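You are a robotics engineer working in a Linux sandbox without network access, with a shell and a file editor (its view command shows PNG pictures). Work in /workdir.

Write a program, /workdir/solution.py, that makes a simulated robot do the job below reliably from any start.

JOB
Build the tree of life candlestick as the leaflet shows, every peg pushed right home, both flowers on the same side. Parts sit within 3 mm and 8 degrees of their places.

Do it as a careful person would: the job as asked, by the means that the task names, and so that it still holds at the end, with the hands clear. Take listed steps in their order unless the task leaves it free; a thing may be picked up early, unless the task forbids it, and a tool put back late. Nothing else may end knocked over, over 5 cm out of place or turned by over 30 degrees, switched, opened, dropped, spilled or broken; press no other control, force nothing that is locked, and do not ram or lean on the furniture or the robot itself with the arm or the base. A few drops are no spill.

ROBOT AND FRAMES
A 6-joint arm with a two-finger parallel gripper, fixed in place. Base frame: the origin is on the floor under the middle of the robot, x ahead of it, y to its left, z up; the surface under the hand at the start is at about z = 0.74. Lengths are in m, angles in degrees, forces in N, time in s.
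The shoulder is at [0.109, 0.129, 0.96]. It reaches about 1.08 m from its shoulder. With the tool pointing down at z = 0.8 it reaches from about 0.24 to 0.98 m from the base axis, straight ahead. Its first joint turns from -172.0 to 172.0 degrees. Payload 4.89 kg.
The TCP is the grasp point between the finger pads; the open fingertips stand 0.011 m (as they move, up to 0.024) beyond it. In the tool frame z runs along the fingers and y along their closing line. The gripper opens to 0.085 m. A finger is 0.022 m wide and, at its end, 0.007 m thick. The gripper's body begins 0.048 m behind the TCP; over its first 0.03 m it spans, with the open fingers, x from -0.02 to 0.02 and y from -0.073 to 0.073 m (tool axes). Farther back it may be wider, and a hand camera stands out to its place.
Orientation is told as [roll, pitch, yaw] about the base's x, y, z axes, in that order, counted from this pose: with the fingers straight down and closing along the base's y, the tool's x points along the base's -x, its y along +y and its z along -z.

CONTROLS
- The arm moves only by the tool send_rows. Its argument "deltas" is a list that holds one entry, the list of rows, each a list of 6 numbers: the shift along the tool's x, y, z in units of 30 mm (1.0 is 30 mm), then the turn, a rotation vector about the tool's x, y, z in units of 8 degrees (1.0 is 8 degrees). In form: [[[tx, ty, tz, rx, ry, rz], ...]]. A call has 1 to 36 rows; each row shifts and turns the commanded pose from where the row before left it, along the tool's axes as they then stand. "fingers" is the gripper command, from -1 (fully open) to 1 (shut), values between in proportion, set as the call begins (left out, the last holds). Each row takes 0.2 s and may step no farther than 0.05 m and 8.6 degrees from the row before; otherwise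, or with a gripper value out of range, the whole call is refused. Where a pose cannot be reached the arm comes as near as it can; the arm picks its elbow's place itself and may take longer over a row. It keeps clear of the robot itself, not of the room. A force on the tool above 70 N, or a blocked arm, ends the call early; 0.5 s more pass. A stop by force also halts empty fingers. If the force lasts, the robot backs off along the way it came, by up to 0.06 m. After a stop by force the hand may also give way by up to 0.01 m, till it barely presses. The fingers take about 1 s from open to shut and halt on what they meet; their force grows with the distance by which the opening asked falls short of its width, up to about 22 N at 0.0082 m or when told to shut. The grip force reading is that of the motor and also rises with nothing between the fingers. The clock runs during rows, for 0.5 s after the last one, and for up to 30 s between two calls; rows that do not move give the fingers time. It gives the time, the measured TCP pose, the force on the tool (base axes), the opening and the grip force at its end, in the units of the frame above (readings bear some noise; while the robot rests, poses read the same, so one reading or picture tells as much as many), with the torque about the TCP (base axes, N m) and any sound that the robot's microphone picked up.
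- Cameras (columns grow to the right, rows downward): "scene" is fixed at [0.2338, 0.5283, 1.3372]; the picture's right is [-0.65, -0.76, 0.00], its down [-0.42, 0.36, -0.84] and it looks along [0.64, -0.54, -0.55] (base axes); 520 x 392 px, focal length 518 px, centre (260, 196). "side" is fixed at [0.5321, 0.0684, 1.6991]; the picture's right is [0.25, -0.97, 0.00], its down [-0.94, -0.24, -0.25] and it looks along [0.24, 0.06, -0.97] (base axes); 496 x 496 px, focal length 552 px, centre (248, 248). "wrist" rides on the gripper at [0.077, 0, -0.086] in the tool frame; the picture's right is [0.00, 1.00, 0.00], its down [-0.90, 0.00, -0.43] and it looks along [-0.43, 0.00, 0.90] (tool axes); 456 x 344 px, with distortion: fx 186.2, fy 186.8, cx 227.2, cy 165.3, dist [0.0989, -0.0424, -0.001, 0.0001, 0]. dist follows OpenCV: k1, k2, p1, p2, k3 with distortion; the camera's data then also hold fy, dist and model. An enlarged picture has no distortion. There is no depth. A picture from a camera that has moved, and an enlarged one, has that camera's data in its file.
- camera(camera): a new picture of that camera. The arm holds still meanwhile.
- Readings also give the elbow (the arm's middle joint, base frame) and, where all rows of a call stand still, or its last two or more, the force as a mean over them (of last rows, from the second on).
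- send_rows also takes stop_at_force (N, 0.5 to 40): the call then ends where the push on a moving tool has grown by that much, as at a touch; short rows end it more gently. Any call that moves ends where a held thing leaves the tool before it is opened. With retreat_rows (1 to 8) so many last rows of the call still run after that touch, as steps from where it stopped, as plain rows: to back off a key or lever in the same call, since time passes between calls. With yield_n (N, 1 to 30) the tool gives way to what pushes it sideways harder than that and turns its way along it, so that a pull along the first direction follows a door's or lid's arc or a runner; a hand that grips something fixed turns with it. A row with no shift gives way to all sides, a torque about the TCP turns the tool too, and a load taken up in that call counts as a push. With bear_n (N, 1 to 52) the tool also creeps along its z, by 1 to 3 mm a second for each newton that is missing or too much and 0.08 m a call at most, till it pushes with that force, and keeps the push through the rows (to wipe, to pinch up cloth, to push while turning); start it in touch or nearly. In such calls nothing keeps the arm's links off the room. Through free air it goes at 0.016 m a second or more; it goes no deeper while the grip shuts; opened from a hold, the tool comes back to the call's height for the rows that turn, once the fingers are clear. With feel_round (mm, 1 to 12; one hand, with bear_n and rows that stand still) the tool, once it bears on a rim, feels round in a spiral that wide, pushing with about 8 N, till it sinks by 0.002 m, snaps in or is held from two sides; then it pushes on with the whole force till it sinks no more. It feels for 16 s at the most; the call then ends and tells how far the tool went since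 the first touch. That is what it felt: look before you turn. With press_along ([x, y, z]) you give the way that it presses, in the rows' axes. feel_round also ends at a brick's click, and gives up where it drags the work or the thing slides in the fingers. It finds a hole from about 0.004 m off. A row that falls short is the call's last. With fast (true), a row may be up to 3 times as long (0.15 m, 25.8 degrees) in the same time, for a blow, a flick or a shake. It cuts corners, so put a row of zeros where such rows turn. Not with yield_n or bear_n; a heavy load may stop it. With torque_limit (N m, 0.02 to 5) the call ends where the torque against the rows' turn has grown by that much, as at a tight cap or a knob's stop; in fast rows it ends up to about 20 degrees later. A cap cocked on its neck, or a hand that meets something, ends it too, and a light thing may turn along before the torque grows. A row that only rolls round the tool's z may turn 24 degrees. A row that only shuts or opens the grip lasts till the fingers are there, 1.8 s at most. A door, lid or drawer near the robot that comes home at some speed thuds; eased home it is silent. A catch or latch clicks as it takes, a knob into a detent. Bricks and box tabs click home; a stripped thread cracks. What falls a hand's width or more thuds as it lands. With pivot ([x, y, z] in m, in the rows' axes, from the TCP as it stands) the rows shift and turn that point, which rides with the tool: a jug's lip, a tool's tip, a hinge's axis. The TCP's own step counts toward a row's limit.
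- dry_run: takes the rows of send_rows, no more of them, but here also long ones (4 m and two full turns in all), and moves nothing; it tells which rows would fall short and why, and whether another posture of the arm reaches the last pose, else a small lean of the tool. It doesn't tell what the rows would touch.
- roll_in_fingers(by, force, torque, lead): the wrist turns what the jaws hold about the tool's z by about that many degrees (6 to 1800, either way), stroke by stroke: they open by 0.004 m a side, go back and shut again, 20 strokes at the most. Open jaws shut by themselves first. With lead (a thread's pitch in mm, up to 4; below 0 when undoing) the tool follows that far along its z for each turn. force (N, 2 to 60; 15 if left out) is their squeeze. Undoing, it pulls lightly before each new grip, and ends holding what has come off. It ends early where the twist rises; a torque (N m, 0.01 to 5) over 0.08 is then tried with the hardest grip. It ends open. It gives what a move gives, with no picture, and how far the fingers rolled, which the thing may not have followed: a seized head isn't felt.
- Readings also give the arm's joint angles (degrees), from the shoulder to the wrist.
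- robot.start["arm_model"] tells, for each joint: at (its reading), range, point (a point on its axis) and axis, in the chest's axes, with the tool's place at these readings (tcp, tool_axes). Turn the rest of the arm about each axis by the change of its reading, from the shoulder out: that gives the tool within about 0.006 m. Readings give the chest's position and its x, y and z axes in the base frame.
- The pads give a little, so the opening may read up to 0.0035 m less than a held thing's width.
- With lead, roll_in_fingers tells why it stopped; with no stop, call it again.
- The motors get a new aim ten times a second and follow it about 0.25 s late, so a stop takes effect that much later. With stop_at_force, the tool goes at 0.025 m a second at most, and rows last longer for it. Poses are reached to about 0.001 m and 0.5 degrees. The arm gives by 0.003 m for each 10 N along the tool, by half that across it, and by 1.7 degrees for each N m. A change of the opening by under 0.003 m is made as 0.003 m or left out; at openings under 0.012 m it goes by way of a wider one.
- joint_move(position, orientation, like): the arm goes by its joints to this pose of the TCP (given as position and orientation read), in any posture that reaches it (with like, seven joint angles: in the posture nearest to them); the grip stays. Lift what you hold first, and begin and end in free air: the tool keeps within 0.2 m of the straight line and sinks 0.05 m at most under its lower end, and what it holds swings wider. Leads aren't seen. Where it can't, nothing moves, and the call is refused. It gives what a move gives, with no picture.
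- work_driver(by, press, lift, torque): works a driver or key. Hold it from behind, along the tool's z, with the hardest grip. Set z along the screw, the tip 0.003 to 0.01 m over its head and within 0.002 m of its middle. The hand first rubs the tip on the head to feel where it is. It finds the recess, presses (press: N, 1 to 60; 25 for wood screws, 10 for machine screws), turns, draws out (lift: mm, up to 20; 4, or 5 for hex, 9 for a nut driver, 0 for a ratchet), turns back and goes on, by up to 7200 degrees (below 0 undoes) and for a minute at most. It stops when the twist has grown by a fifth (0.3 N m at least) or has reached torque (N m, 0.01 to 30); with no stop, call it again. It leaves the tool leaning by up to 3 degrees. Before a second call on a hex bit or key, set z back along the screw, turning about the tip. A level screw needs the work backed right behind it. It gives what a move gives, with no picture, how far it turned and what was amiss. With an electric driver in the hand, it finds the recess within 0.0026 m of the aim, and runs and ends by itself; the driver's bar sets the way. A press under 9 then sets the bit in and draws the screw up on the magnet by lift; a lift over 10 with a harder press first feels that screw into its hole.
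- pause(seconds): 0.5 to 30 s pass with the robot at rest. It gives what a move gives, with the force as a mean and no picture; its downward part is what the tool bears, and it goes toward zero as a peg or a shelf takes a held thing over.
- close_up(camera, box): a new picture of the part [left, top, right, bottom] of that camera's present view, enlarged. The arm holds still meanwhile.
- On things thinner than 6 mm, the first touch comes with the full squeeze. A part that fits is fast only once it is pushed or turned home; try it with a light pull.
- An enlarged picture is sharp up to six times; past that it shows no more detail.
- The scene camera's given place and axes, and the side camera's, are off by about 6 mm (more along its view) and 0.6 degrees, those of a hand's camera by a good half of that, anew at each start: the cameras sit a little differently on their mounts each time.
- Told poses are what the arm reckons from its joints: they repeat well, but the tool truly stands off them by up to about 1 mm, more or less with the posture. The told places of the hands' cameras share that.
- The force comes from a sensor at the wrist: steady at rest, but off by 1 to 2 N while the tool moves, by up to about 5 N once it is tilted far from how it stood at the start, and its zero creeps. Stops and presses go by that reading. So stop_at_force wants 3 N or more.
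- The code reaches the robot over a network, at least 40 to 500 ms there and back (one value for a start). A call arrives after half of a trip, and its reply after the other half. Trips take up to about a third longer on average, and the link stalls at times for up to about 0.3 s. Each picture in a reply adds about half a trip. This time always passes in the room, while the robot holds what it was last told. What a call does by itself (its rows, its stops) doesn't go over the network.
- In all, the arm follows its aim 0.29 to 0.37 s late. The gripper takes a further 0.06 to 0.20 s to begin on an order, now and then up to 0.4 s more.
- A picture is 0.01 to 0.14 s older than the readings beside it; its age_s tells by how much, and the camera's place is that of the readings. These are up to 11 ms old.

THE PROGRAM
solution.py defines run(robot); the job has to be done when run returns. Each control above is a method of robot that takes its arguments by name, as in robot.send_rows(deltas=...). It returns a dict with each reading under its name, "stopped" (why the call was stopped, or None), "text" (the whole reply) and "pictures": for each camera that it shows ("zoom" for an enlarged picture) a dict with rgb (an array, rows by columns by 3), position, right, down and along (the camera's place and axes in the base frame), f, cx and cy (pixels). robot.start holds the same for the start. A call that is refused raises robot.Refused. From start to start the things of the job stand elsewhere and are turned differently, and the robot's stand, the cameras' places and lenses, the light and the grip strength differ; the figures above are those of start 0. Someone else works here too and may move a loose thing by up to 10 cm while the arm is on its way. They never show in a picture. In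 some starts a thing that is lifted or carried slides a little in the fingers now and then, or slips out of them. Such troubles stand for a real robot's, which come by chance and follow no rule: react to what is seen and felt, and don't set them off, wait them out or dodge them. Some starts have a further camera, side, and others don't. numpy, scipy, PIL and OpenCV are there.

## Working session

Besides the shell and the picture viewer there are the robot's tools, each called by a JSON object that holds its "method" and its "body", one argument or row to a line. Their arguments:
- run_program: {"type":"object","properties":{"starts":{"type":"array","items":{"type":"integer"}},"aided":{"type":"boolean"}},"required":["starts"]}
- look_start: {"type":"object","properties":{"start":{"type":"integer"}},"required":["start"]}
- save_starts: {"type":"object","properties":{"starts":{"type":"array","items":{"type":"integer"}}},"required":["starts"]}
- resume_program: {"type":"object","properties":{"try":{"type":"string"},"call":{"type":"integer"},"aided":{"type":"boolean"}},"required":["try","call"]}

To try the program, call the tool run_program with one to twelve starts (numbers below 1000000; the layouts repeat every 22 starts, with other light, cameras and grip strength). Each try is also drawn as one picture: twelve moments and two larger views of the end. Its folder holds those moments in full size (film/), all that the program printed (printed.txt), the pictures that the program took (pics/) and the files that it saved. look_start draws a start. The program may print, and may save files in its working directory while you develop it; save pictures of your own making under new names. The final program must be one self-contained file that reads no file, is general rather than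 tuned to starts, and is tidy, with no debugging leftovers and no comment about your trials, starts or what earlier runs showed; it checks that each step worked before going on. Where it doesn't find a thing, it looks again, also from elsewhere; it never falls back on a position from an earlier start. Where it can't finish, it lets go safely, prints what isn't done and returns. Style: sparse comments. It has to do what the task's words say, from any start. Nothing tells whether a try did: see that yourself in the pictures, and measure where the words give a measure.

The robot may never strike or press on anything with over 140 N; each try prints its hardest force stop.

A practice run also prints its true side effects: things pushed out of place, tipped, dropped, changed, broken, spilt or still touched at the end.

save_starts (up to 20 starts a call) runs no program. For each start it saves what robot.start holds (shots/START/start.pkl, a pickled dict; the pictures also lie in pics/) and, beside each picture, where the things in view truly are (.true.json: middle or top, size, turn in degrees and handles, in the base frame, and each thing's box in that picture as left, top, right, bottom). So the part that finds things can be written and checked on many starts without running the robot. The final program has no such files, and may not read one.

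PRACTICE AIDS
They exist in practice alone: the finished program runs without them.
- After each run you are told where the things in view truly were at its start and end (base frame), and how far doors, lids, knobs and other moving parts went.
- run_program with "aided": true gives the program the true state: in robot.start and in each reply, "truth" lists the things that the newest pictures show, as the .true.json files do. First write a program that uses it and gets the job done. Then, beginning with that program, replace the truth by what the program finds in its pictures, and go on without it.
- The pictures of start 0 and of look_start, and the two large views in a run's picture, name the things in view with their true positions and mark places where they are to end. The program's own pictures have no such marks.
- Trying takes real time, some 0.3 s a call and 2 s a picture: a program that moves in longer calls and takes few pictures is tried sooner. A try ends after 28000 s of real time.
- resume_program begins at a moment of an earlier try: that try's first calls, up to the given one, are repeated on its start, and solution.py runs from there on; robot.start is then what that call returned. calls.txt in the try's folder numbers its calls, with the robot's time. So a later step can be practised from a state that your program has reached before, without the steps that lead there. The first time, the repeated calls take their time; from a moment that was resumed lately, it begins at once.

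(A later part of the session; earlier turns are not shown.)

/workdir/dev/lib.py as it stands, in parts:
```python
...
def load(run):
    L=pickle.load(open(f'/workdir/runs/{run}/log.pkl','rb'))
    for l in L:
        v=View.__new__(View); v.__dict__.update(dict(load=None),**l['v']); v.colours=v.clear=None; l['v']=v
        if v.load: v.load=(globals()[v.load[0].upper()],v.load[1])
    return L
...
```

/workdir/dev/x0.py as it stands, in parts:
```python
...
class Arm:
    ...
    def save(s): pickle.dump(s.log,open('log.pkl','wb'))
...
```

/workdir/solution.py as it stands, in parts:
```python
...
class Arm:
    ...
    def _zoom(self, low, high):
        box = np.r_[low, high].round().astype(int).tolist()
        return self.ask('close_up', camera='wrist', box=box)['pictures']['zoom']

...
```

View /workdir/view/f120.png

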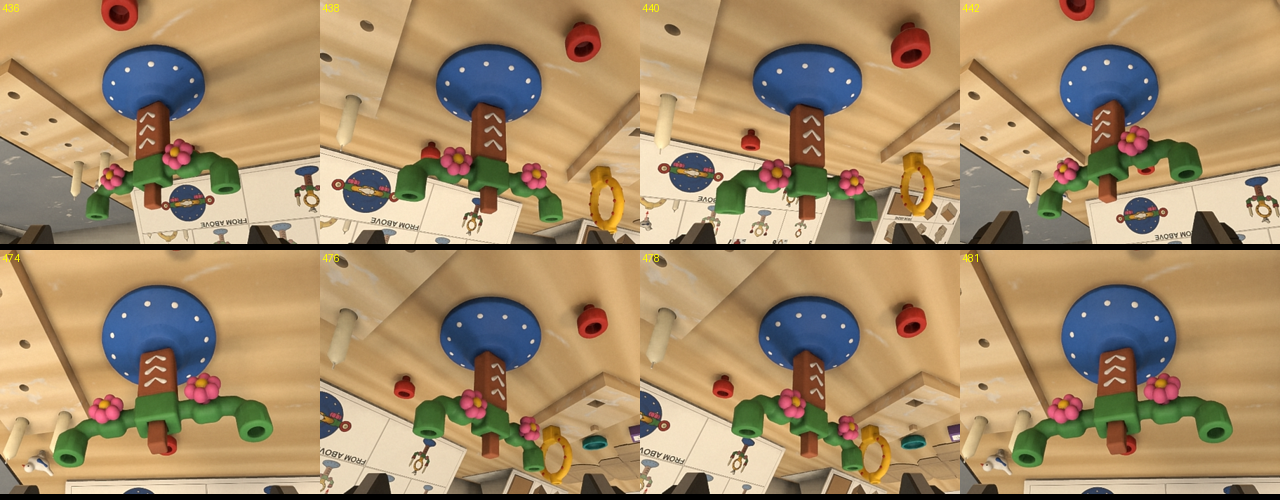

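{"method": "run_program", "body": {
  "starts": [122,130,131,132,133,134]
}}

```text
start 122: the program ran to its end; ended at 1013 s after 585 calls; force stops 0; side effects: none; picture: runs/038_start122/film.png
truly, at the start (base frame, m): candlestick foot middle [0.65, 0.041, 0.755], turned 71.0 degrees; clay trunk middle [0.768, 0.21, 0.802], turned -161.0 degrees; clay bough middle [0.506, 0.163, 0.784], turned 55.0 degrees; clay wreath middle [0.578, 0.165, 0.809], turned 55.0 degrees; clay bird middle [0.818, 0.163, 0.758], turned -80.0 degrees; candle socket middle [0.756, 0.139, 0.753], turned 144.0 degrees; candle middle [0.83, 0.011, 0.78], turned -55.0 degrees; clay flower middle [0.675, -0.086, 0.749], turned -143.0 degrees; candle socket middle [0.972, 0.065, 0.753], turned 162.0 degrees; candle middle [0.86, -0.032, 0.78], turned -55.0 degrees; clay flower middle [0.926, -0.045, 0.754], turned 132.0 degrees; incense packet middle [0.407, 0.258, 0.749], turned 41.0 degrees; brown mailer right inner wall middle [0.356, 0.358, 0.741], turned to 0.0 degrees (shut 90.0, open 0.0); brown mailer right wall top middle [0.332, 0.382, 0.741], turned to 0.0 degrees (shut 90.0, open 0.0); clay ash dish middle [0.481, 0.332, 0.748], turned -45.0 degrees; brown mailer right outer wall middle [0.308, 0.407, 0.741], turned to -0.0 degrees (shut 90.0, open 0.0)
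truly, at the end (base frame, m): candlestick foot middle [0.651, 0.041, 0.755], turned 71.0 degrees; clay trunk middle [0.651, 0.041, 0.814], turned 71.0 degrees; clay bough middle [0.65, 0.042, 0.852], turned 70.0 degrees; clay wreath middle [0.651, 0.041, 0.903], turned 70.0 degrees; clay bird middle [0.651, 0.04, 0.959], turned -108.0 degrees; candle socket middle [0.628, -0.02, 0.876], turned 17.0 degrees; candle middle [0.628, -0.02, 0.91], turned -117.0 degrees; clay flower middle [0.632, 0.011, 0.844], turned 55.0 degrees; candle socket middle [0.673, 0.103, 0.876], turned 68.0 degrees; candle middle [0.673, 0.103, 0.91], turned 126.0 degrees; clay flower middle [0.656, 0.078, 0.844], turned -111.0 degrees; pegged painting block middle [0.531, 0.146, 0.756], turned -35.0 degrees
truly, parts that move: brown mailer right inner wall turns from 90 (shut) to 0 (open) degrees: 0 at the start, 0 to 0 on the way, 0 at the end; brown mailer right wall top turns from 90 (shut) to 0 (open) degrees: 0 at the start, 0 to 0 on the way, 0 at the end; brown mailer right outer wall turns from 90 (shut) to 0 (open) degrees: -0 at the start, -0 to -0 on the way, -0 at the end
The candlestick is built.

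start 130: the program ran to its end; ended at 1042 s after 598 calls; force stops 0; side effects: none; picture: runs/038_start130/film.png
truly, at the start (base frame, m): candlestick foot middle [0.702, 0.066, 0.755], turned 81.0 degrees; clay trunk middle [0.712, -0.103, 0.802], turned 136.0 degrees; clay bough middle [0.619, 0.252, 0.784], turned 51.0 degrees; clay wreath middle [0.69, 0.248, 0.809], turned 51.0 degrees; clay bird middle [0.765, -0.221, 0.758], turned 116.0 degrees; candle socket middle [0.876, -0.169, 0.753], turned 20.0 degrees; candle middle [0.919, 0.025, 0.78], turned -44.0 degrees; clay flower middle [0.77, -0.124, 0.754], turned 101.0 degrees; candle socket middle [0.868, 0.064, 0.753], turned -50.0 degrees; candle middle [0.956, -0.011, 0.78], turned -44.0 degrees; clay flower middle [0.809, -0.18, 0.754], turned 157.0 degrees
truly, at the end (base frame, m): candlestick foot middle [0.703, 0.066, 0.755], turned 83.0 degrees; clay trunk middle [0.703, 0.065, 0.814], turned 84.0 degrees; clay bough middle [0.703, 0.066, 0.852], turned 84.0 degrees; clay wreath middle [0.703, 0.066, 0.903], turned 84.0 degrees; clay bird middle [0.704, 0.065, 0.959], turned -97.0 degrees; candle socket middle [0.696, 0.0, 0.876], turned -130.0 degrees; candle middle [0.71, 0.13, 0.91], turned -55.0 degrees; clay flower middle [0.7, 0.102, 0.844], turned -91.0 degrees; candle socket middle [0.71, 0.131, 0.876], turned -84.0 degrees; candle middle [0.696, 0.0, 0.91], turned 83.0 degrees; clay flower middle [0.692, 0.03, 0.844], turned 85.0 degrees
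truly, parts that move: brown mailer right inner wall turns from 90 (shut) to 0 (open) degrees: 0 at the start, 0 to 0 on the way, 0 at the end; brown mailer right wall top turns from 90 (shut) to 0 (open) degrees: 0 at the start, 0 to 0 on the way, 0 at the end
The candlestick is built.

start 131: the program ran to its end; ended at 1213 s after 604 calls; force stops 0; side effects: none; picture: runs/038_start131/film.png
truly, at the start (base frame, m): candlestick foot middle [0.6, -0.045, 0.755], turned 36.0 degrees; clay trunk middle [0.47, 0.024, 0.802], turned -89.0 degrees; clay bough middle [0.516, 0.185, 0.784], turned 61.0 degrees; clay wreath middle [0.587, 0.194, 0.809], turned 61.0 degrees; clay bird middle [0.693, 0.149, 0.758], turned 56.0 degrees; candle socket middle [0.725, 0.08, 0.753], turned 163.0 degrees; candle middle [0.839, 0.006, 0.78], turned -45.0 degrees; clay flower middle [0.665, -0.123, 0.754], turned 110.0 degrees; candle socket middle [0.931, 0.0, 0.753], turned 43.0 degrees; candle middle [0.875, -0.031, 0.78], turned -45.0 degrees; clay flower middle [0.698, -0.231, 0.754], turned -18.0 degrees
truly, at the end (base frame, m): candlestick foot middle [0.6, -0.045, 0.755], turned 36.0 degrees; clay trunk middle [0.6, -0.045, 0.814], turned 36.0 degrees; clay bough middle [0.6, -0.044, 0.852], turned 36.0 degrees; clay wreath middle [0.6, -0.045, 0.903], turned 36.0 degrees; clay bird middle [0.599, -0.045, 0.959], turned -143.0 degrees; candle socket middle [0.652, -0.006, 0.876], turned -89.0 degrees; candle middle [0.547, -0.083, 0.91], turned 60.0 degrees; clay flower middle [0.566, -0.06, 0.844], turned -143.0 degrees; candle socket middle [0.547, -0.083, 0.876], turned 82.0 degrees; candle middle [0.652, -0.006, 0.91],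 turned -124.0 degrees; clay flower middle [0.625, -0.017, 0.844], turned 38.0 degrees
truly, parts that move: brown mailer right inner wall turns from 90 (shut) to 0 (open) degrees: 0 at the start, 0 to 0 on the way, 0 at the end; brown mailer right wall top turns from 90 (shut) to 0 (open) degrees: 0 at the start, 0 to 0 on the way, 0 at the end
The candlestick is built.

start 132: the program ran to its end; ended at 1174 s after 587 calls; force stops 0; side effects: none; picture: runs/038_start132/film.png
truly, at the start (base frame, m): candlestick foot middle [0.895, 0.129, 0.755], turned -50.0 degrees; clay trunk middle [0.518, 0.148, 0.802], turned 68.0 degrees; clay bough middle [0.656, 0.247, 0.784], turned 49.0 degrees; clay wreath middle [0.727, 0.24, 0.809], turned 49.0 degrees; clay bird middle [0.712, 0.066, 0.758], turned -152.0 degrees; candle socket middle [0.74, -0.085, 0.753], turned -97.0 degrees; candle middle [0.98, 0.063, 0.78], turned -40.0 degrees; clay flower middle [0.85, 0.045, 0.754], turned -134.0 degrees; candle socket middle [0.765, -0.014, 0.753], turned 61.0 degrees; candle middle [1.02, 0.03, 0.78], turned -40.0 degrees; clay flower middle [0.786, -0.127, 0.754], turned 58.0 degrees; incense packet middle [0.477, 0.258, 0.749], turned 41.0 degrees; brown mailer right inner wall middle [0.427, 0.358, 0.741], turned to 0.0 degrees (shut 90.0, open 0.0); brown mailer right wall top middle [0.403, 0.382, 0.741], turned to 0.0 degrees (shut 90.0, open 0.0); brown mailer right front ear middle [0.311, 0.355, 0.741], turned to -0.0 degrees (shut 90.0, open 0.0); clay ash dish middle [0.552, 0.332, 0.748], turned -45.0 degrees
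truly, at the end (base frame, m): candlestick foot middle [0.895, 0.129, 0.755], turned -50.0 degrees; clay trunk middle [0.896, 0.129, 0.814], turned 131.0 degrees; clay bough middle [0.895, 0.129, 0.852], turned -49.0 degrees; clay wreath middle [0.896, 0.129, 0.903], turned 131.0 degrees; clay bird middle [0.897, 0.128, 0.959], turned -49.0 degrees; candle socket middle [0.939, 0.08, 0.876], turned -73.0 degrees; candle middle [0.939, 0.08, 0.91], turned -42.0 degrees; clay flower middle [0.867, 0.151, 0.844], turned 147.0 degrees; candle socket middle [0.852, 0.179, 0.876], turned 72.0 degrees; candle middle [0.852, 0.179, 0.91], turned -74.0 degrees; clay flower middle [0.914, 0.097, 0.844], turned -34.0 degrees
truly, parts that move: brown mailer right inner wall turns from 90 (shut) to 0 (open) degrees: 0 at the start, 0 to 0 on the way, 0 at the end; brown mailer right wall top turns from 90 (shut) to 0 (open) degrees: 0 at the start, 0 to 0 on the way, 0 at the end; brown mailer right front ear turns from 90 (shut) to 0 (open) degrees: -0 at the start, -0 to -0 on the way, -0 at the end
The candlestick is built.

start 133: the program ran to its end; ended at 1022 s after 592 calls; force stops 0; side effects: none; picture: runs/038_start133/film.png
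truly, at the start (base frame, m): candlestick foot middle [0.803, 0.136, 0.755], turned -110.0 degrees; clay trunk middle [0.71, -0.033, 0.802], turned -30.0 degrees; clay bough middle [0.564, 0.189, 0.784], turned 69.0 degrees; clay wreath middle [0.633, 0.208, 0.809], turned 69.0 degrees; clay bird middle [0.691, 0.098, 0.758], turned 178.0 degrees; candle socket middle [0.663, 0.039, 0.753], turned -144.0 degrees; candle middle [0.96, 0.079, 0.78], turned -33.0 degrees; clay flower middle [0.799, -0.087, 0.754], turned -89.0 degrees; candle socket middle [0.608, -0.06, 0.753], turned 75.0 degrees; candle middle [1.004, 0.051, 0.78], turned -33.0 degrees; clay flower middle [0.704, -0.154, 0.754], turned 54.0 degrees
truly, at the end (base frame, m): candlestick foot middle [0.803, 0.135, 0.755], turned -110.0 degrees; clay trunk middle [0.803, 0.135, 0.814], turned -110.0 degrees; clay bough middle [0.802, 0.134, 0.852], turned -111.0 degrees; clay wreath middle [0.802, 0.134, 0.903], turned 70.0 degrees; clay bird middle [0.801, 0.133, 0.959], turned -110.0 degrees; candle socket middle [0.826, 0.195, 0.876], turned -157.0 degrees; candle middle [0.778, 0.073, 0.91], turned -2.0 degrees; clay flower middle [0.783, 0.103, 0.844], turned 68.0 degrees; candle socket middle [0.778, 0.073, 0.876], turned -121.0 degrees; candle middle [0.826, 0.195, 0.91], turned 7.0 degrees; clay flower middle [0.809, 0.171, 0.844], turned -112.0 degrees
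truly, parts that move: brown mailer right inner wall turns from 90 (shut) to 0 (open) degrees: 0 at the start, 0 to 0 on the way, 0 at the end; brown mailer right wall top turns from 90 (shut) to 0 (open) degrees: 0 at the start, 0 to 0 on the way, 0 at the end
The candlestick is built.

start 134: the program ran to its end; ended at 1115 s after 621 calls; force stops 0; side effects: none; picture: runs/038_start134/film.png
truly, at the start (base frame, m): candlestick foot middle [0.731, 0.02, 0.755], turned -69.0 degrees; clay trunk middle [0.679, -0.172, 0.802], turned 20.0 degrees; clay bough middle [0.578, 0.112, 0.784], turned 46.0 degrees; clay wreath middle [0.649, 0.102, 0.809], turned 46.0 degrees; clay bird middle [1.004, -0.082, 0.758], turned -131.0 degrees; candle socket middle [0.744, -0.244, 0.753], turned 151.0 degrees; candle middle [0.909, -0.065, 0.78], turned -45.0 degrees; clay flower middle [0.874, -0.027, 0.754], turned 169.0 degrees; candle socket middle [0.622, -0.088, 0.753], turned 11.0 degrees; candle middle [0.946, -0.102, 0.78], turned -45.0 degrees; clay flower middle [0.93, -0.222, 0.754], turned 145.0 degrees
truly, at the end (base frame, m): candlestick foot middle [0.731, 0.02, 0.755], turned -69.0 degrees; clay trunk middle [0.731, 0.02, 0.814], turned 111.0 degrees; clay bough middle [0.73, 0.02, 0.852], turned 110.0 degrees; clay wreath middle [0.731, 0.02, 0.903], turned 111.0 degrees; clay bird middle [0.731, 0.019, 0.959], turned -69.0 degrees; candle socket middle [0.753, -0.042, 0.876], turned 171.0 degrees; candle middle [0.708, 0.081, 0.91], turned -156.0 degrees; clay flower middle [0.711, 0.051, 0.844], turned 127.0 degrees; candle socket middle [0.708, 0.081, 0.876], turned -137.0 degrees; candle middle [0.754, -0.042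, 0.91], turned 20.0 degrees; clay flower middle [0.737, -0.016, 0.844], turned 125.0 degrees; pegged painting block middle [0.6, 0.091, 0.756], turned -44.0 degrees
truly, parts that move: brown mailer right inner wall turns from 90 (shut) to 0 (open) degrees: 0 at the start, 0 to 0 on the way, 0 at the end; brown mailer right wall top turns from 90 (shut) to 0 (open) degrees: 0 at the start, 0 to 0 on the way, 0 at the end
The candlestick is built.
```

{"method": "run_program", "body": {
  "starts": [135,136,137,139,141]
}}

```text
start 135: the program ran to its end; ended at 1236 s after 620 calls; force stops 0; side effects: none; picture: runs/039_start135/film.png
truly, at the start (base frame, m): candlestick foot middle [0.707, 0.097, 0.755], turned 106.0 degrees; clay trunk middle [0.581, 0.319, 0.802], turned 60.0 degrees; clay bough middle [0.584, 0.227, 0.784], turned 42.0 degrees; clay wreath middle [0.654, 0.213, 0.809], turned 42.0 degrees; clay bird middle [0.698, -0.109, 0.758], turned 28.0 degrees; candle socket middle [0.751, 0.206, 0.753], turned 28.0 degrees; candle middle [0.874, 0.041, 0.78], turned -45.0 degrees; clay flower middle [0.822, 0.056, 0.754], turned -141.0 degrees; candle socket middle [0.603, -0.053, 0.753], turned 167.0 degrees; candle middle [0.911, 0.004, 0.78], turned -45.0 degrees; clay flower middle [0.812, -0.164, 0.754], turned -108.0 degrees; clay ash dish middle [0.481, 0.332, 0.748], turned -45.0 degrees; incense packet middle [0.407, 0.258, 0.749], turned 41.0 degrees; pegged painting block middle [0.604, 0.205, 0.756], turned -48.0 degrees; brown mailer right inner wall middle [0.356, 0.358, 0.741], turned to 0.0 degrees (shut 90.0, open 0.0); brown mailer right wall top middle [0.332, 0.382, 0.741], turned to 0.0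 degrees (shut 90.0, open 0.0)
truly, at the end (base frame, m): candlestick foot middle [0.707, 0.097, 0.755], turned 106.0 degrees; clay trunk middle [0.707, 0.097, 0.814], turned -74.0 degrees; clay bough middle [0.706, 0.097, 0.852], turned -74.0 degrees; clay wreath middle [0.707, 0.097, 0.903], turned 106.0 degrees; clay bird middle [0.707, 0.095, 0.959], turned -75.0 degrees; candle socket middle [0.689, 0.16, 0.876], turned -6.0 degrees; candle middle [0.724, 0.033, 0.91], turned 27.0 degrees; clay flower middle [0.709, 0.061, 0.844], turned 91.0 degrees; candle socket middle [0.724, 0.033, 0.876], turned 92.0 degrees; candle middle [0.689, 0.16, 0.91], turned 157.0 degrees; clay flower middle [0.69, 0.129, 0.844], turned 102.0 degrees
truly, parts that move: brown mailer right inner wall turns from 90 (shut) to 0 (open) degrees: 0 at the start, 0 to 0 on the way, 0 at the end; brown mailer right wall top turns from 90 (shut) to 0 (open) degrees: 0 at the start, 0 to 0 on the way, 0 at the end
Looking again: the socket is not where it was.
The candlestick is built.

start 136: the program ran to its end; ended at 1239 s after 638 calls; force stops 0; side effects: none; picture: runs/039_start136/film.png
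truly, at the start (base frame, m): candlestick foot middle [0.803, 0.099, 0.755], turned -76.0 degrees; clay trunk middle [0.7, 0.149, 0.802], turned 119.0 degrees; clay bough middle [0.64, 0.278, 0.784], turned 37.0 degrees; clay wreath middle [0.709, 0.256, 0.809], turned 37.0 degrees; clay bird middle [0.948, -0.102, 0.758], turned -93.0 degrees; candle socket middle [1.003, 0.115, 0.753], turned -98.0 degrees; candle middle [0.945, 0.041, 0.78], turned -45.0 degrees; clay flower middle [0.796, -0.121, 0.754], turned -138.0 degrees; candle socket middle [0.927, 0.175, 0.753], turned 114.0 degrees; candle middle [0.981, 0.004, 0.78], turned -45.0 degrees; clay flower middle [0.916, -0.15, 0.753], turned -176.0 degrees; clay ash dish middle [0.552, 0.332, 0.748], turned -45.0 degrees; brown mailer right inner wall middle [0.427, 0.358, 0.741], turned to 0.0 degrees (shut 90.0, open 0.0); incense packet middle [0.477, 0.258, 0.749], turned 41.0 degrees; brown mailer right wall top middle [0.403, 0.382, 0.741], turned to 0.0 degrees (shut 90.0, open 0.0); brown mailer right outer wall middle [0.378, 0.407, 0.741], turned to -0.0 degrees (shut 90.0, open 0.0)
truly, at the end (base frame, m): candlestick foot middle [0.804, 0.1, 0.755], turned -78.0 degrees; clay trunk middle [0.804, 0.099, 0.814], turned 102.0 degrees; clay bough middle [0.804, 0.099, 0.852], turned -78.0 degrees; clay wreath middle [0.804, 0.099, 0.903], turned 102.0 degrees; clay bird middle [0.804, 0.098, 0.959], turned -78.0 degrees; candle socket middle [0.817, 0.035, 0.876], turned -87.0 degrees; candle middle [0.817, 0.035, 0.91], turned 9.0 degrees; clay flower middle [0.79, 0.133, 0.844], turned 98.0 degrees; candle socket middle [0.791, 0.163, 0.876], turned 133.0 degrees; candle middle [0.791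, 0.163, 0.91], turned 157.0 degrees; clay flower middle [0.805, 0.062, 0.844], turned 103.0 degrees
truly, parts that move: brown mailer right inner wall turns from 90 (shut) to 0 (open) degrees: 0 at the start, 0 to 0 on the way, 0 at the end; brown mailer right wall top turns from 90 (shut) to 0 (open) degrees: 0 at the start, 0 to 0 on the way, 0 at the end; brown mailer right outer wall turns from 90 (shut) to 0 (open) degrees: -0 at the start, -0 to -0 on the way, -0 at the end
The candlestick is built.

start 137: the program ran to its end; ended at 1213 s after 598 calls; force stops 0; side effects: none; picture: runs/039_start137/film.png
truly, at the start (base frame, m): candlestick foot middle [0.774, 0.203, 0.755], turned -140.0 degrees; clay trunk middle [0.586, 0.348, 0.802], turned -52.0 degrees; clay bough middle [0.567, 0.139, 0.784], turned 61.0 degrees; clay wreath middle [0.638, 0.148, 0.809], turned 61.0 degrees; clay bird middle [0.826, -0.132, 0.758], turned 145.0 degrees; candle socket middle [0.905, 0.109, 0.753], turned 107.0 degrees; candle middle [0.773, 0.008, 0.78], turned -38.0 degrees; clay flower middle [0.692, -0.025, 0.749], turned -136.0 degrees; candle socket middle [0.72, 0.087, 0.753], turned -21.0 degrees; candle middle [0.814, -0.024, 0.78], turned -38.0 degrees; clay flower middle [0.757, -0.098, 0.763], turned -38.0 degrees; pegged painting block middle [0.593, 0.125, 0.756], turned -29.0 degrees; incense packet middle [0.442, 0.223, 0.749], turned 41.0 degrees; clay ash dish middle [0.516, 0.297, 0.748], turned -45.0 degrees; brown mailer right inner wall middle [0.392, 0.322, 0.741], turned to 0.0 degrees (shut 90.0, open 0.0); brown mailer right wall top middle [0.368, 0.347, 0.741], turned to 0.0 degrees (shut 90.0, open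 0.0)
truly, at the end (base frame, m): candlestick foot middle [0.775, 0.201, 0.755], turned -138.0 degrees; clay trunk middle [0.774, 0.201, 0.814], turned -136.0 degrees; clay bough middle [0.775, 0.201, 0.852], turned 42.0 degrees; clay wreath middle [0.775, 0.201, 0.903], turned -136.0 degrees; clay bird middle [0.774, 0.2, 0.959], turned -137.0 degrees; candle socket middle [0.726, 0.158, 0.876], turned -162.0 degrees; candle middle [0.726, 0.158, 0.91], turned 109.0 degrees; clay flower middle [0.744, 0.183, 0.844], turned -134.0 degrees; candle socket middle [0.823, 0.245, 0.876], turned 11.0 degrees; candle middle [0.823, 0.245, 0.91], turned 156.0 degrees; clay flower middle [0.797, 0.231, 0.844], turned 41.0 degrees; pegged painting block middle [0.593, 0.125, 0.756], turned -29.0 degrees; drilled painting block middle [0.75, -0.065, 0.749], turned -38.0 degrees
truly, parts that move: brown mailer right inner wall turns from 90 (shut) to 0 (open) degrees: 0 at the start, 0 to 0 on the way, 0 at the end; brown mailer right wall top turns from 90 (shut) to 0 (open) degrees: 0 at the start, 0 to 0 on the way, 0 at the end; brown mailer right lid wing turns from 90 (shut) to 0 (open) degrees: 0 at the start, 0 to 0 on the way, 0 at the end; brown mailer right back ear turns from 90 (shut) to 0 (open) degrees: 0 at the start, 0 to 0 on the way, 0 at the end
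The candlestick is built.

start 139: the program ran to its end; ended at 1072 s after 667 calls; force stops 0; side effects: none; picture: runs/039_start139/film.png
truly, at the start (base frame, m): candlestick foot middle [0.729, 0.112, 0.755], turned 53.0 degrees; clay trunk middle [0.629, 0.036, 0.802], turned -80.0 degrees; clay bough middle [0.547, 0.194, 0.784], turned 34.0 degrees; clay wreath middle [0.614, 0.17, 0.809], turned 34.0 degrees; clay bird middle [0.624, -0.062, 0.758], turned -98.0 degrees; candle socket middle [0.812, 0.061, 0.753], turned 151.0 degrees; candle middle [0.803, -0.03, 0.78], turned -45.0 degrees; clay flower middle [0.654, -0.234, 0.749], turned 161.0 degrees; candle socket middle [0.678, -0.014, 0.753], turned -133.0 degrees; candle middle [0.84, -0.066, 0.78], turned -45.0 degrees; clay flower middle [0.709, -0.222, 0.754], turned 144.0 degrees; pegged painting block middle [0.563, 0.169, 0.756], turned -56.0 degrees; incense packet middle [0.336, 0.187, 0.749], turned 41.0 degrees; drilled painting block middle [0.771, -0.099, 0.749], turned -45.0 degrees; clay ash dish middle [0.41, 0.262, 0.748], turned -45.0 degrees; brown mailer right inner wall middle [0.286, 0.287, 0.741], turned to 0.0 degrees (shut 90.0, open 0.0)
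truly, at the end (base frame, m): candlestick foot middle [0.73, 0.111, 0.755], turned 54.0 degrees; clay trunk middle [0.73, 0.111, 0.814], turned 55.0 degrees; clay bough middle [0.73, 0.111, 0.852], turned -126.0 degrees; clay wreath middle [0.73, 0.111, 0.903], turned 55.0 degrees; clay bird middle [0.729, 0.11, 0.959], turned -126.0 degrees; candle socket middle [0.692, 0.058, 0.876], turned 8.0 degrees; candle middle [0.692, 0.058, 0.91], turned -52.0 degrees; clay flower middle [0.703, 0.086, 0.844], turned -127.0 degrees; candle socket middle [0.768, 0.164, 0.876], turned -115.0 degrees; candle middle [0.768, 0.164, 0.91], turned -122.0 degrees; clay flower middle [0.745, 0.145, 0.844], turned 53.0 degrees
truly, parts that move: brown mailer right inner wall turns from 90 (shut) to 0 (open) degrees: 0 at the start, 0 to 0 on the way, 0 at the end; brown mailer right wall top turns from 90 (shut) to 0 (open) degrees: 0 at the start, 0 to 0 on the way, 0 at the end
Looking again: the socket is not where it was.
The candlestick is built.

start 141: the program ran to its end; ended at 1184 s after 581 calls; force stops 0; side effects: none; picture: runs/039_start141/film.png
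truly, at the start (base frame, m): candlestick foot middle [0.726, 0.12, 0.755], turned -90.0 degrees; clay trunk middle [0.847, 0.219, 0.802], turned -180.0 degrees; clay bough middle [0.627, 0.318, 0.784], turned 68.0 degrees; clay wreath middle [0.696, 0.336, 0.809], turned 68.0 degrees; clay bird middle [0.935, 0.26, 0.758], turned -21.0 degrees; candle socket middle [0.951, 0.192, 0.753], turned -154.0 degrees; candle middle [0.945, 0.112, 0.78], turned -45.0 degrees; clay flower middle [0.782, -0.02, 0.754], turned -80.0 degrees; candle socket middle [1.049, 0.156, 0.753], turned -40.0 degrees; candle middle [0.981, 0.075, 0.78], turned -45.0 degrees; clay flower middle [0.832, -0.128, 0.754], turned 88.0 degrees; incense packet middle [0.477, 0.329, 0.749], turned 41.0 degrees; pegged painting block middle [0.654, 0.307, 0.756], turned -22.0 degrees; clay ash dish middle [0.552, 0.403, 0.748], turned -45.0 degrees; brown mailer right inner wall middle [0.427, 0.428, 0.741], turned to 0.0 degrees (shut 90.0, open 0.0); brown mailer right wall top middle [0.403, 0.453, 0.741], turned to 0.0 degrees (shut 90.0, open 0.0)
truly, at the end (base frame, m): candlestick foot middle [0.726, 0.12, 0.755], turned -90.0 degrees; clay trunk middle [0.726, 0.12, 0.814], turned 90.0 degrees; clay bough middle [0.725, 0.12, 0.852], turned 90.0 degrees; clay wreath middle [0.726, 0.12, 0.903], turned 90.0 degrees; clay bird middle [0.726, 0.118, 0.959], turned -89.0 degrees; candle socket middle [0.725, 0.054, 0.876], turned -24.0 degrees; candle middle [0.726, 0.054, 0.91], turned 104.0 degrees; clay flower middle [0.719, 0.084, 0.844], turned 91.0 degrees; candle socket middle [0.725, 0.185, 0.876], turned 61.0 degrees; candle middle [0.725, 0.185, 0.91], turned -87.0 degrees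; clay flower middle [0.718, 0.156, 0.844], turned 75.0 degrees
truly, parts that move: brown mailer right inner wall turns from 90 (shut) to 0 (open) degrees: 0 at the start, 0 to 0 on the way, 0 at the end; brown mailer right wall top turns from 90 (shut) to 0 (open) degrees: 0 at the start, 0 to 0 on the way, 0 at the end
The candlestick is built.
```

```bash
cd /workdir && pkill -f dev/poll.sh; python3 - <<'EOF'
import numpy as np
# foot, trunk, bough, wreath, bird (x,y,yaw); sockets, candles, flowers (x,y), in mm
R={130:[(703,66,83),(703,65,84),(703,66,84),(703,66,84),(704,65,-97),(696,0),(710,131),(696,0),(710,130),(700,102),(692,30)],
131:[(600,-45,36),(600,-45,36),(600,-44,36),(600,-45,36),(599,-45,-143),(652,-6),(547,-83),(652,-6),(547,-83),(566,-60),(625,-17)],
132:[(895,129,-50),(896,129,131),(895,129,-49),(896,129,131),(897,128,-49),(939,80),(852,179),(939,80),(852,179),(867,151),(914,97)],
133:[(803,135,-110),(803,135,-110),(802,134,-111),(802,134,70),(801,133,-110),(826,195),(778,73),(826,195),(778,73),(783,103),(809,171)],
134:[(731,20,-69),(731,20,111),(730,20,110),(731,20,111),(731,19,-69),(753,-42),(708,81),(754,-42),(708,81),(711,51),(737,-16)],
135:[(707,97,106),(707,97,-74),(706,97,-74),(707,97,106),(707,95,-75),(689,160),(724,33),(689,160),(724,33),(709,61),(690,129)],
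136:[(804,100,-78),(804,99,102),(804,99,-78),(804,99,102),(804,98,-78),(817,35),(791,163),(817,35),(791,163),(790,133),(805,62)],
137:[(775,201,-138),(774,201,-136),(775,201,42),(775,201,-136),(774,200,-137),(726,158),(823,245),(726,158),(823,245),(744,183),(797,231)],
139:[(730,111,54),(730,111,55),(730,111,-126),(730,111,55),(729,110,-126),(692,58),(768,164),(692,58),(768,164),(703,86),(745,145)],
141:[(726,120,-90),(726,120,90),(725,120,90),(726,120,90),(726,118,-89),(725,54),(725,185),(726,54),(725,185),(719,84),(718,156)]}
for s,P in R.items():
    f=P[0]; yaw=f[2]+180*round((P[4][2]-f[2])/180); c=[(complex(*p[:2])-complex(*f[:2]))*np.exp(-1j*np.radians(yaw)) for p in P]
    want=[0,0,0,0,1.1]+[65.85*np.sign(z.real) for z in c[5:9]]+[36*np.sign(z.real)-7j for z in c[9:]]
    print(s,'worst mm %.1f'%max(abs(a-b) for a,b in zip(c,want)),'worst yaw',max(abs((p[2]-f[2]+90)%180-90) for p in P[1:5]),'flowers y',[round(z.imag,1) for z in c[9:]])
EOF
python3 -c "
from PIL import Image, ImageDraw
import glob,json
W=Image.new('RGB',(260*4,200+400))
k=0
for r in ('039_start135','039_start139'):
    fs=sorted(glob.glob(f'runs/{r}/pics/*_zoom.png')); z=[json.load(open(f.replace('.png','.json')))['position'][2] for f in fs]
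    i=next(i for i in range(60,len(fs)) if z[i]>1.17)
    for f in fs[i-2:i]:
        im=Image.open(f).convert('RGB'); im.thumbnail((260,200)); ImageDraw.Draw(im).text((2,2),r[-3:]+' '+f.split('/')[-1][:3],fill='yellow'); W.paste(im,(260*k,0)); k+=1
W.paste(Image.open('runs/039_start135/film.png').crop((50,600,590,1000)).resize((520,385)),(0,205)); W.paste(Image.open('runs/039_start139/film.png').crop((50,600,590,1000)).resize((520,385)),(520,205))
W.save('view/end.png')
"; cmp solution.py runs/039_start141/solution.py && echo "solution.py is the tested file"; grep -n -i "start [0-9]\|debug\|TODO\|truth" solution.py | head
```

```text
130 worst mm 1.7 worst yaw 1 flowers y [np.float64(-7.4), np.float64(-6.5)]
131 worst mm 1.3 worst yaw 1 flowers y [np.float64(-7.8), np.float64(-8.0)]
132 worst mm 2.2 worst yaw 1 flowers y [np.float64(-7.3), np.float64(-6.0)]
133 worst mm 2.5 worst yaw 1 flowers y [np.float64(-7.8), np.float64(-6.7)]
134 worst mm 1.7 worst yaw 1 flowers y [np.float64(-7.6), np.float64(-7.3)]
135 worst mm 1.3 worst yaw 1 flowers y [np.float64(-8.0), np.float64(-7.5)]
136 worst mm 1.6 worst yaw 0 flowers y [np.float64(-6.8), np.float64(-6.9)]
137 worst mm 1.1 worst yaw 2 flowers y [np.float64(-7.4), np.float64(-7.6)]
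139 worst mm 0.9 worst yaw 1 flowers y [np.float64(-7.1), np.float64(-7.8)]
141 worst mm 1.3 worst yaw 1 flowers y [np.float64(-7.0), np.float64(-8.0)]
solution.py is the tested file
```

View /workdir/view/end.png

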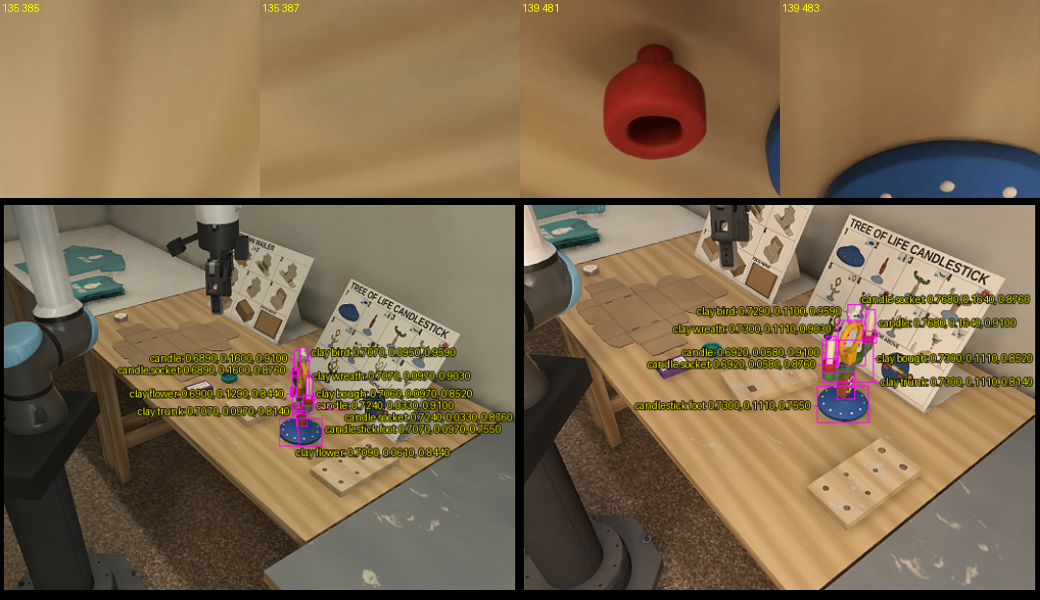

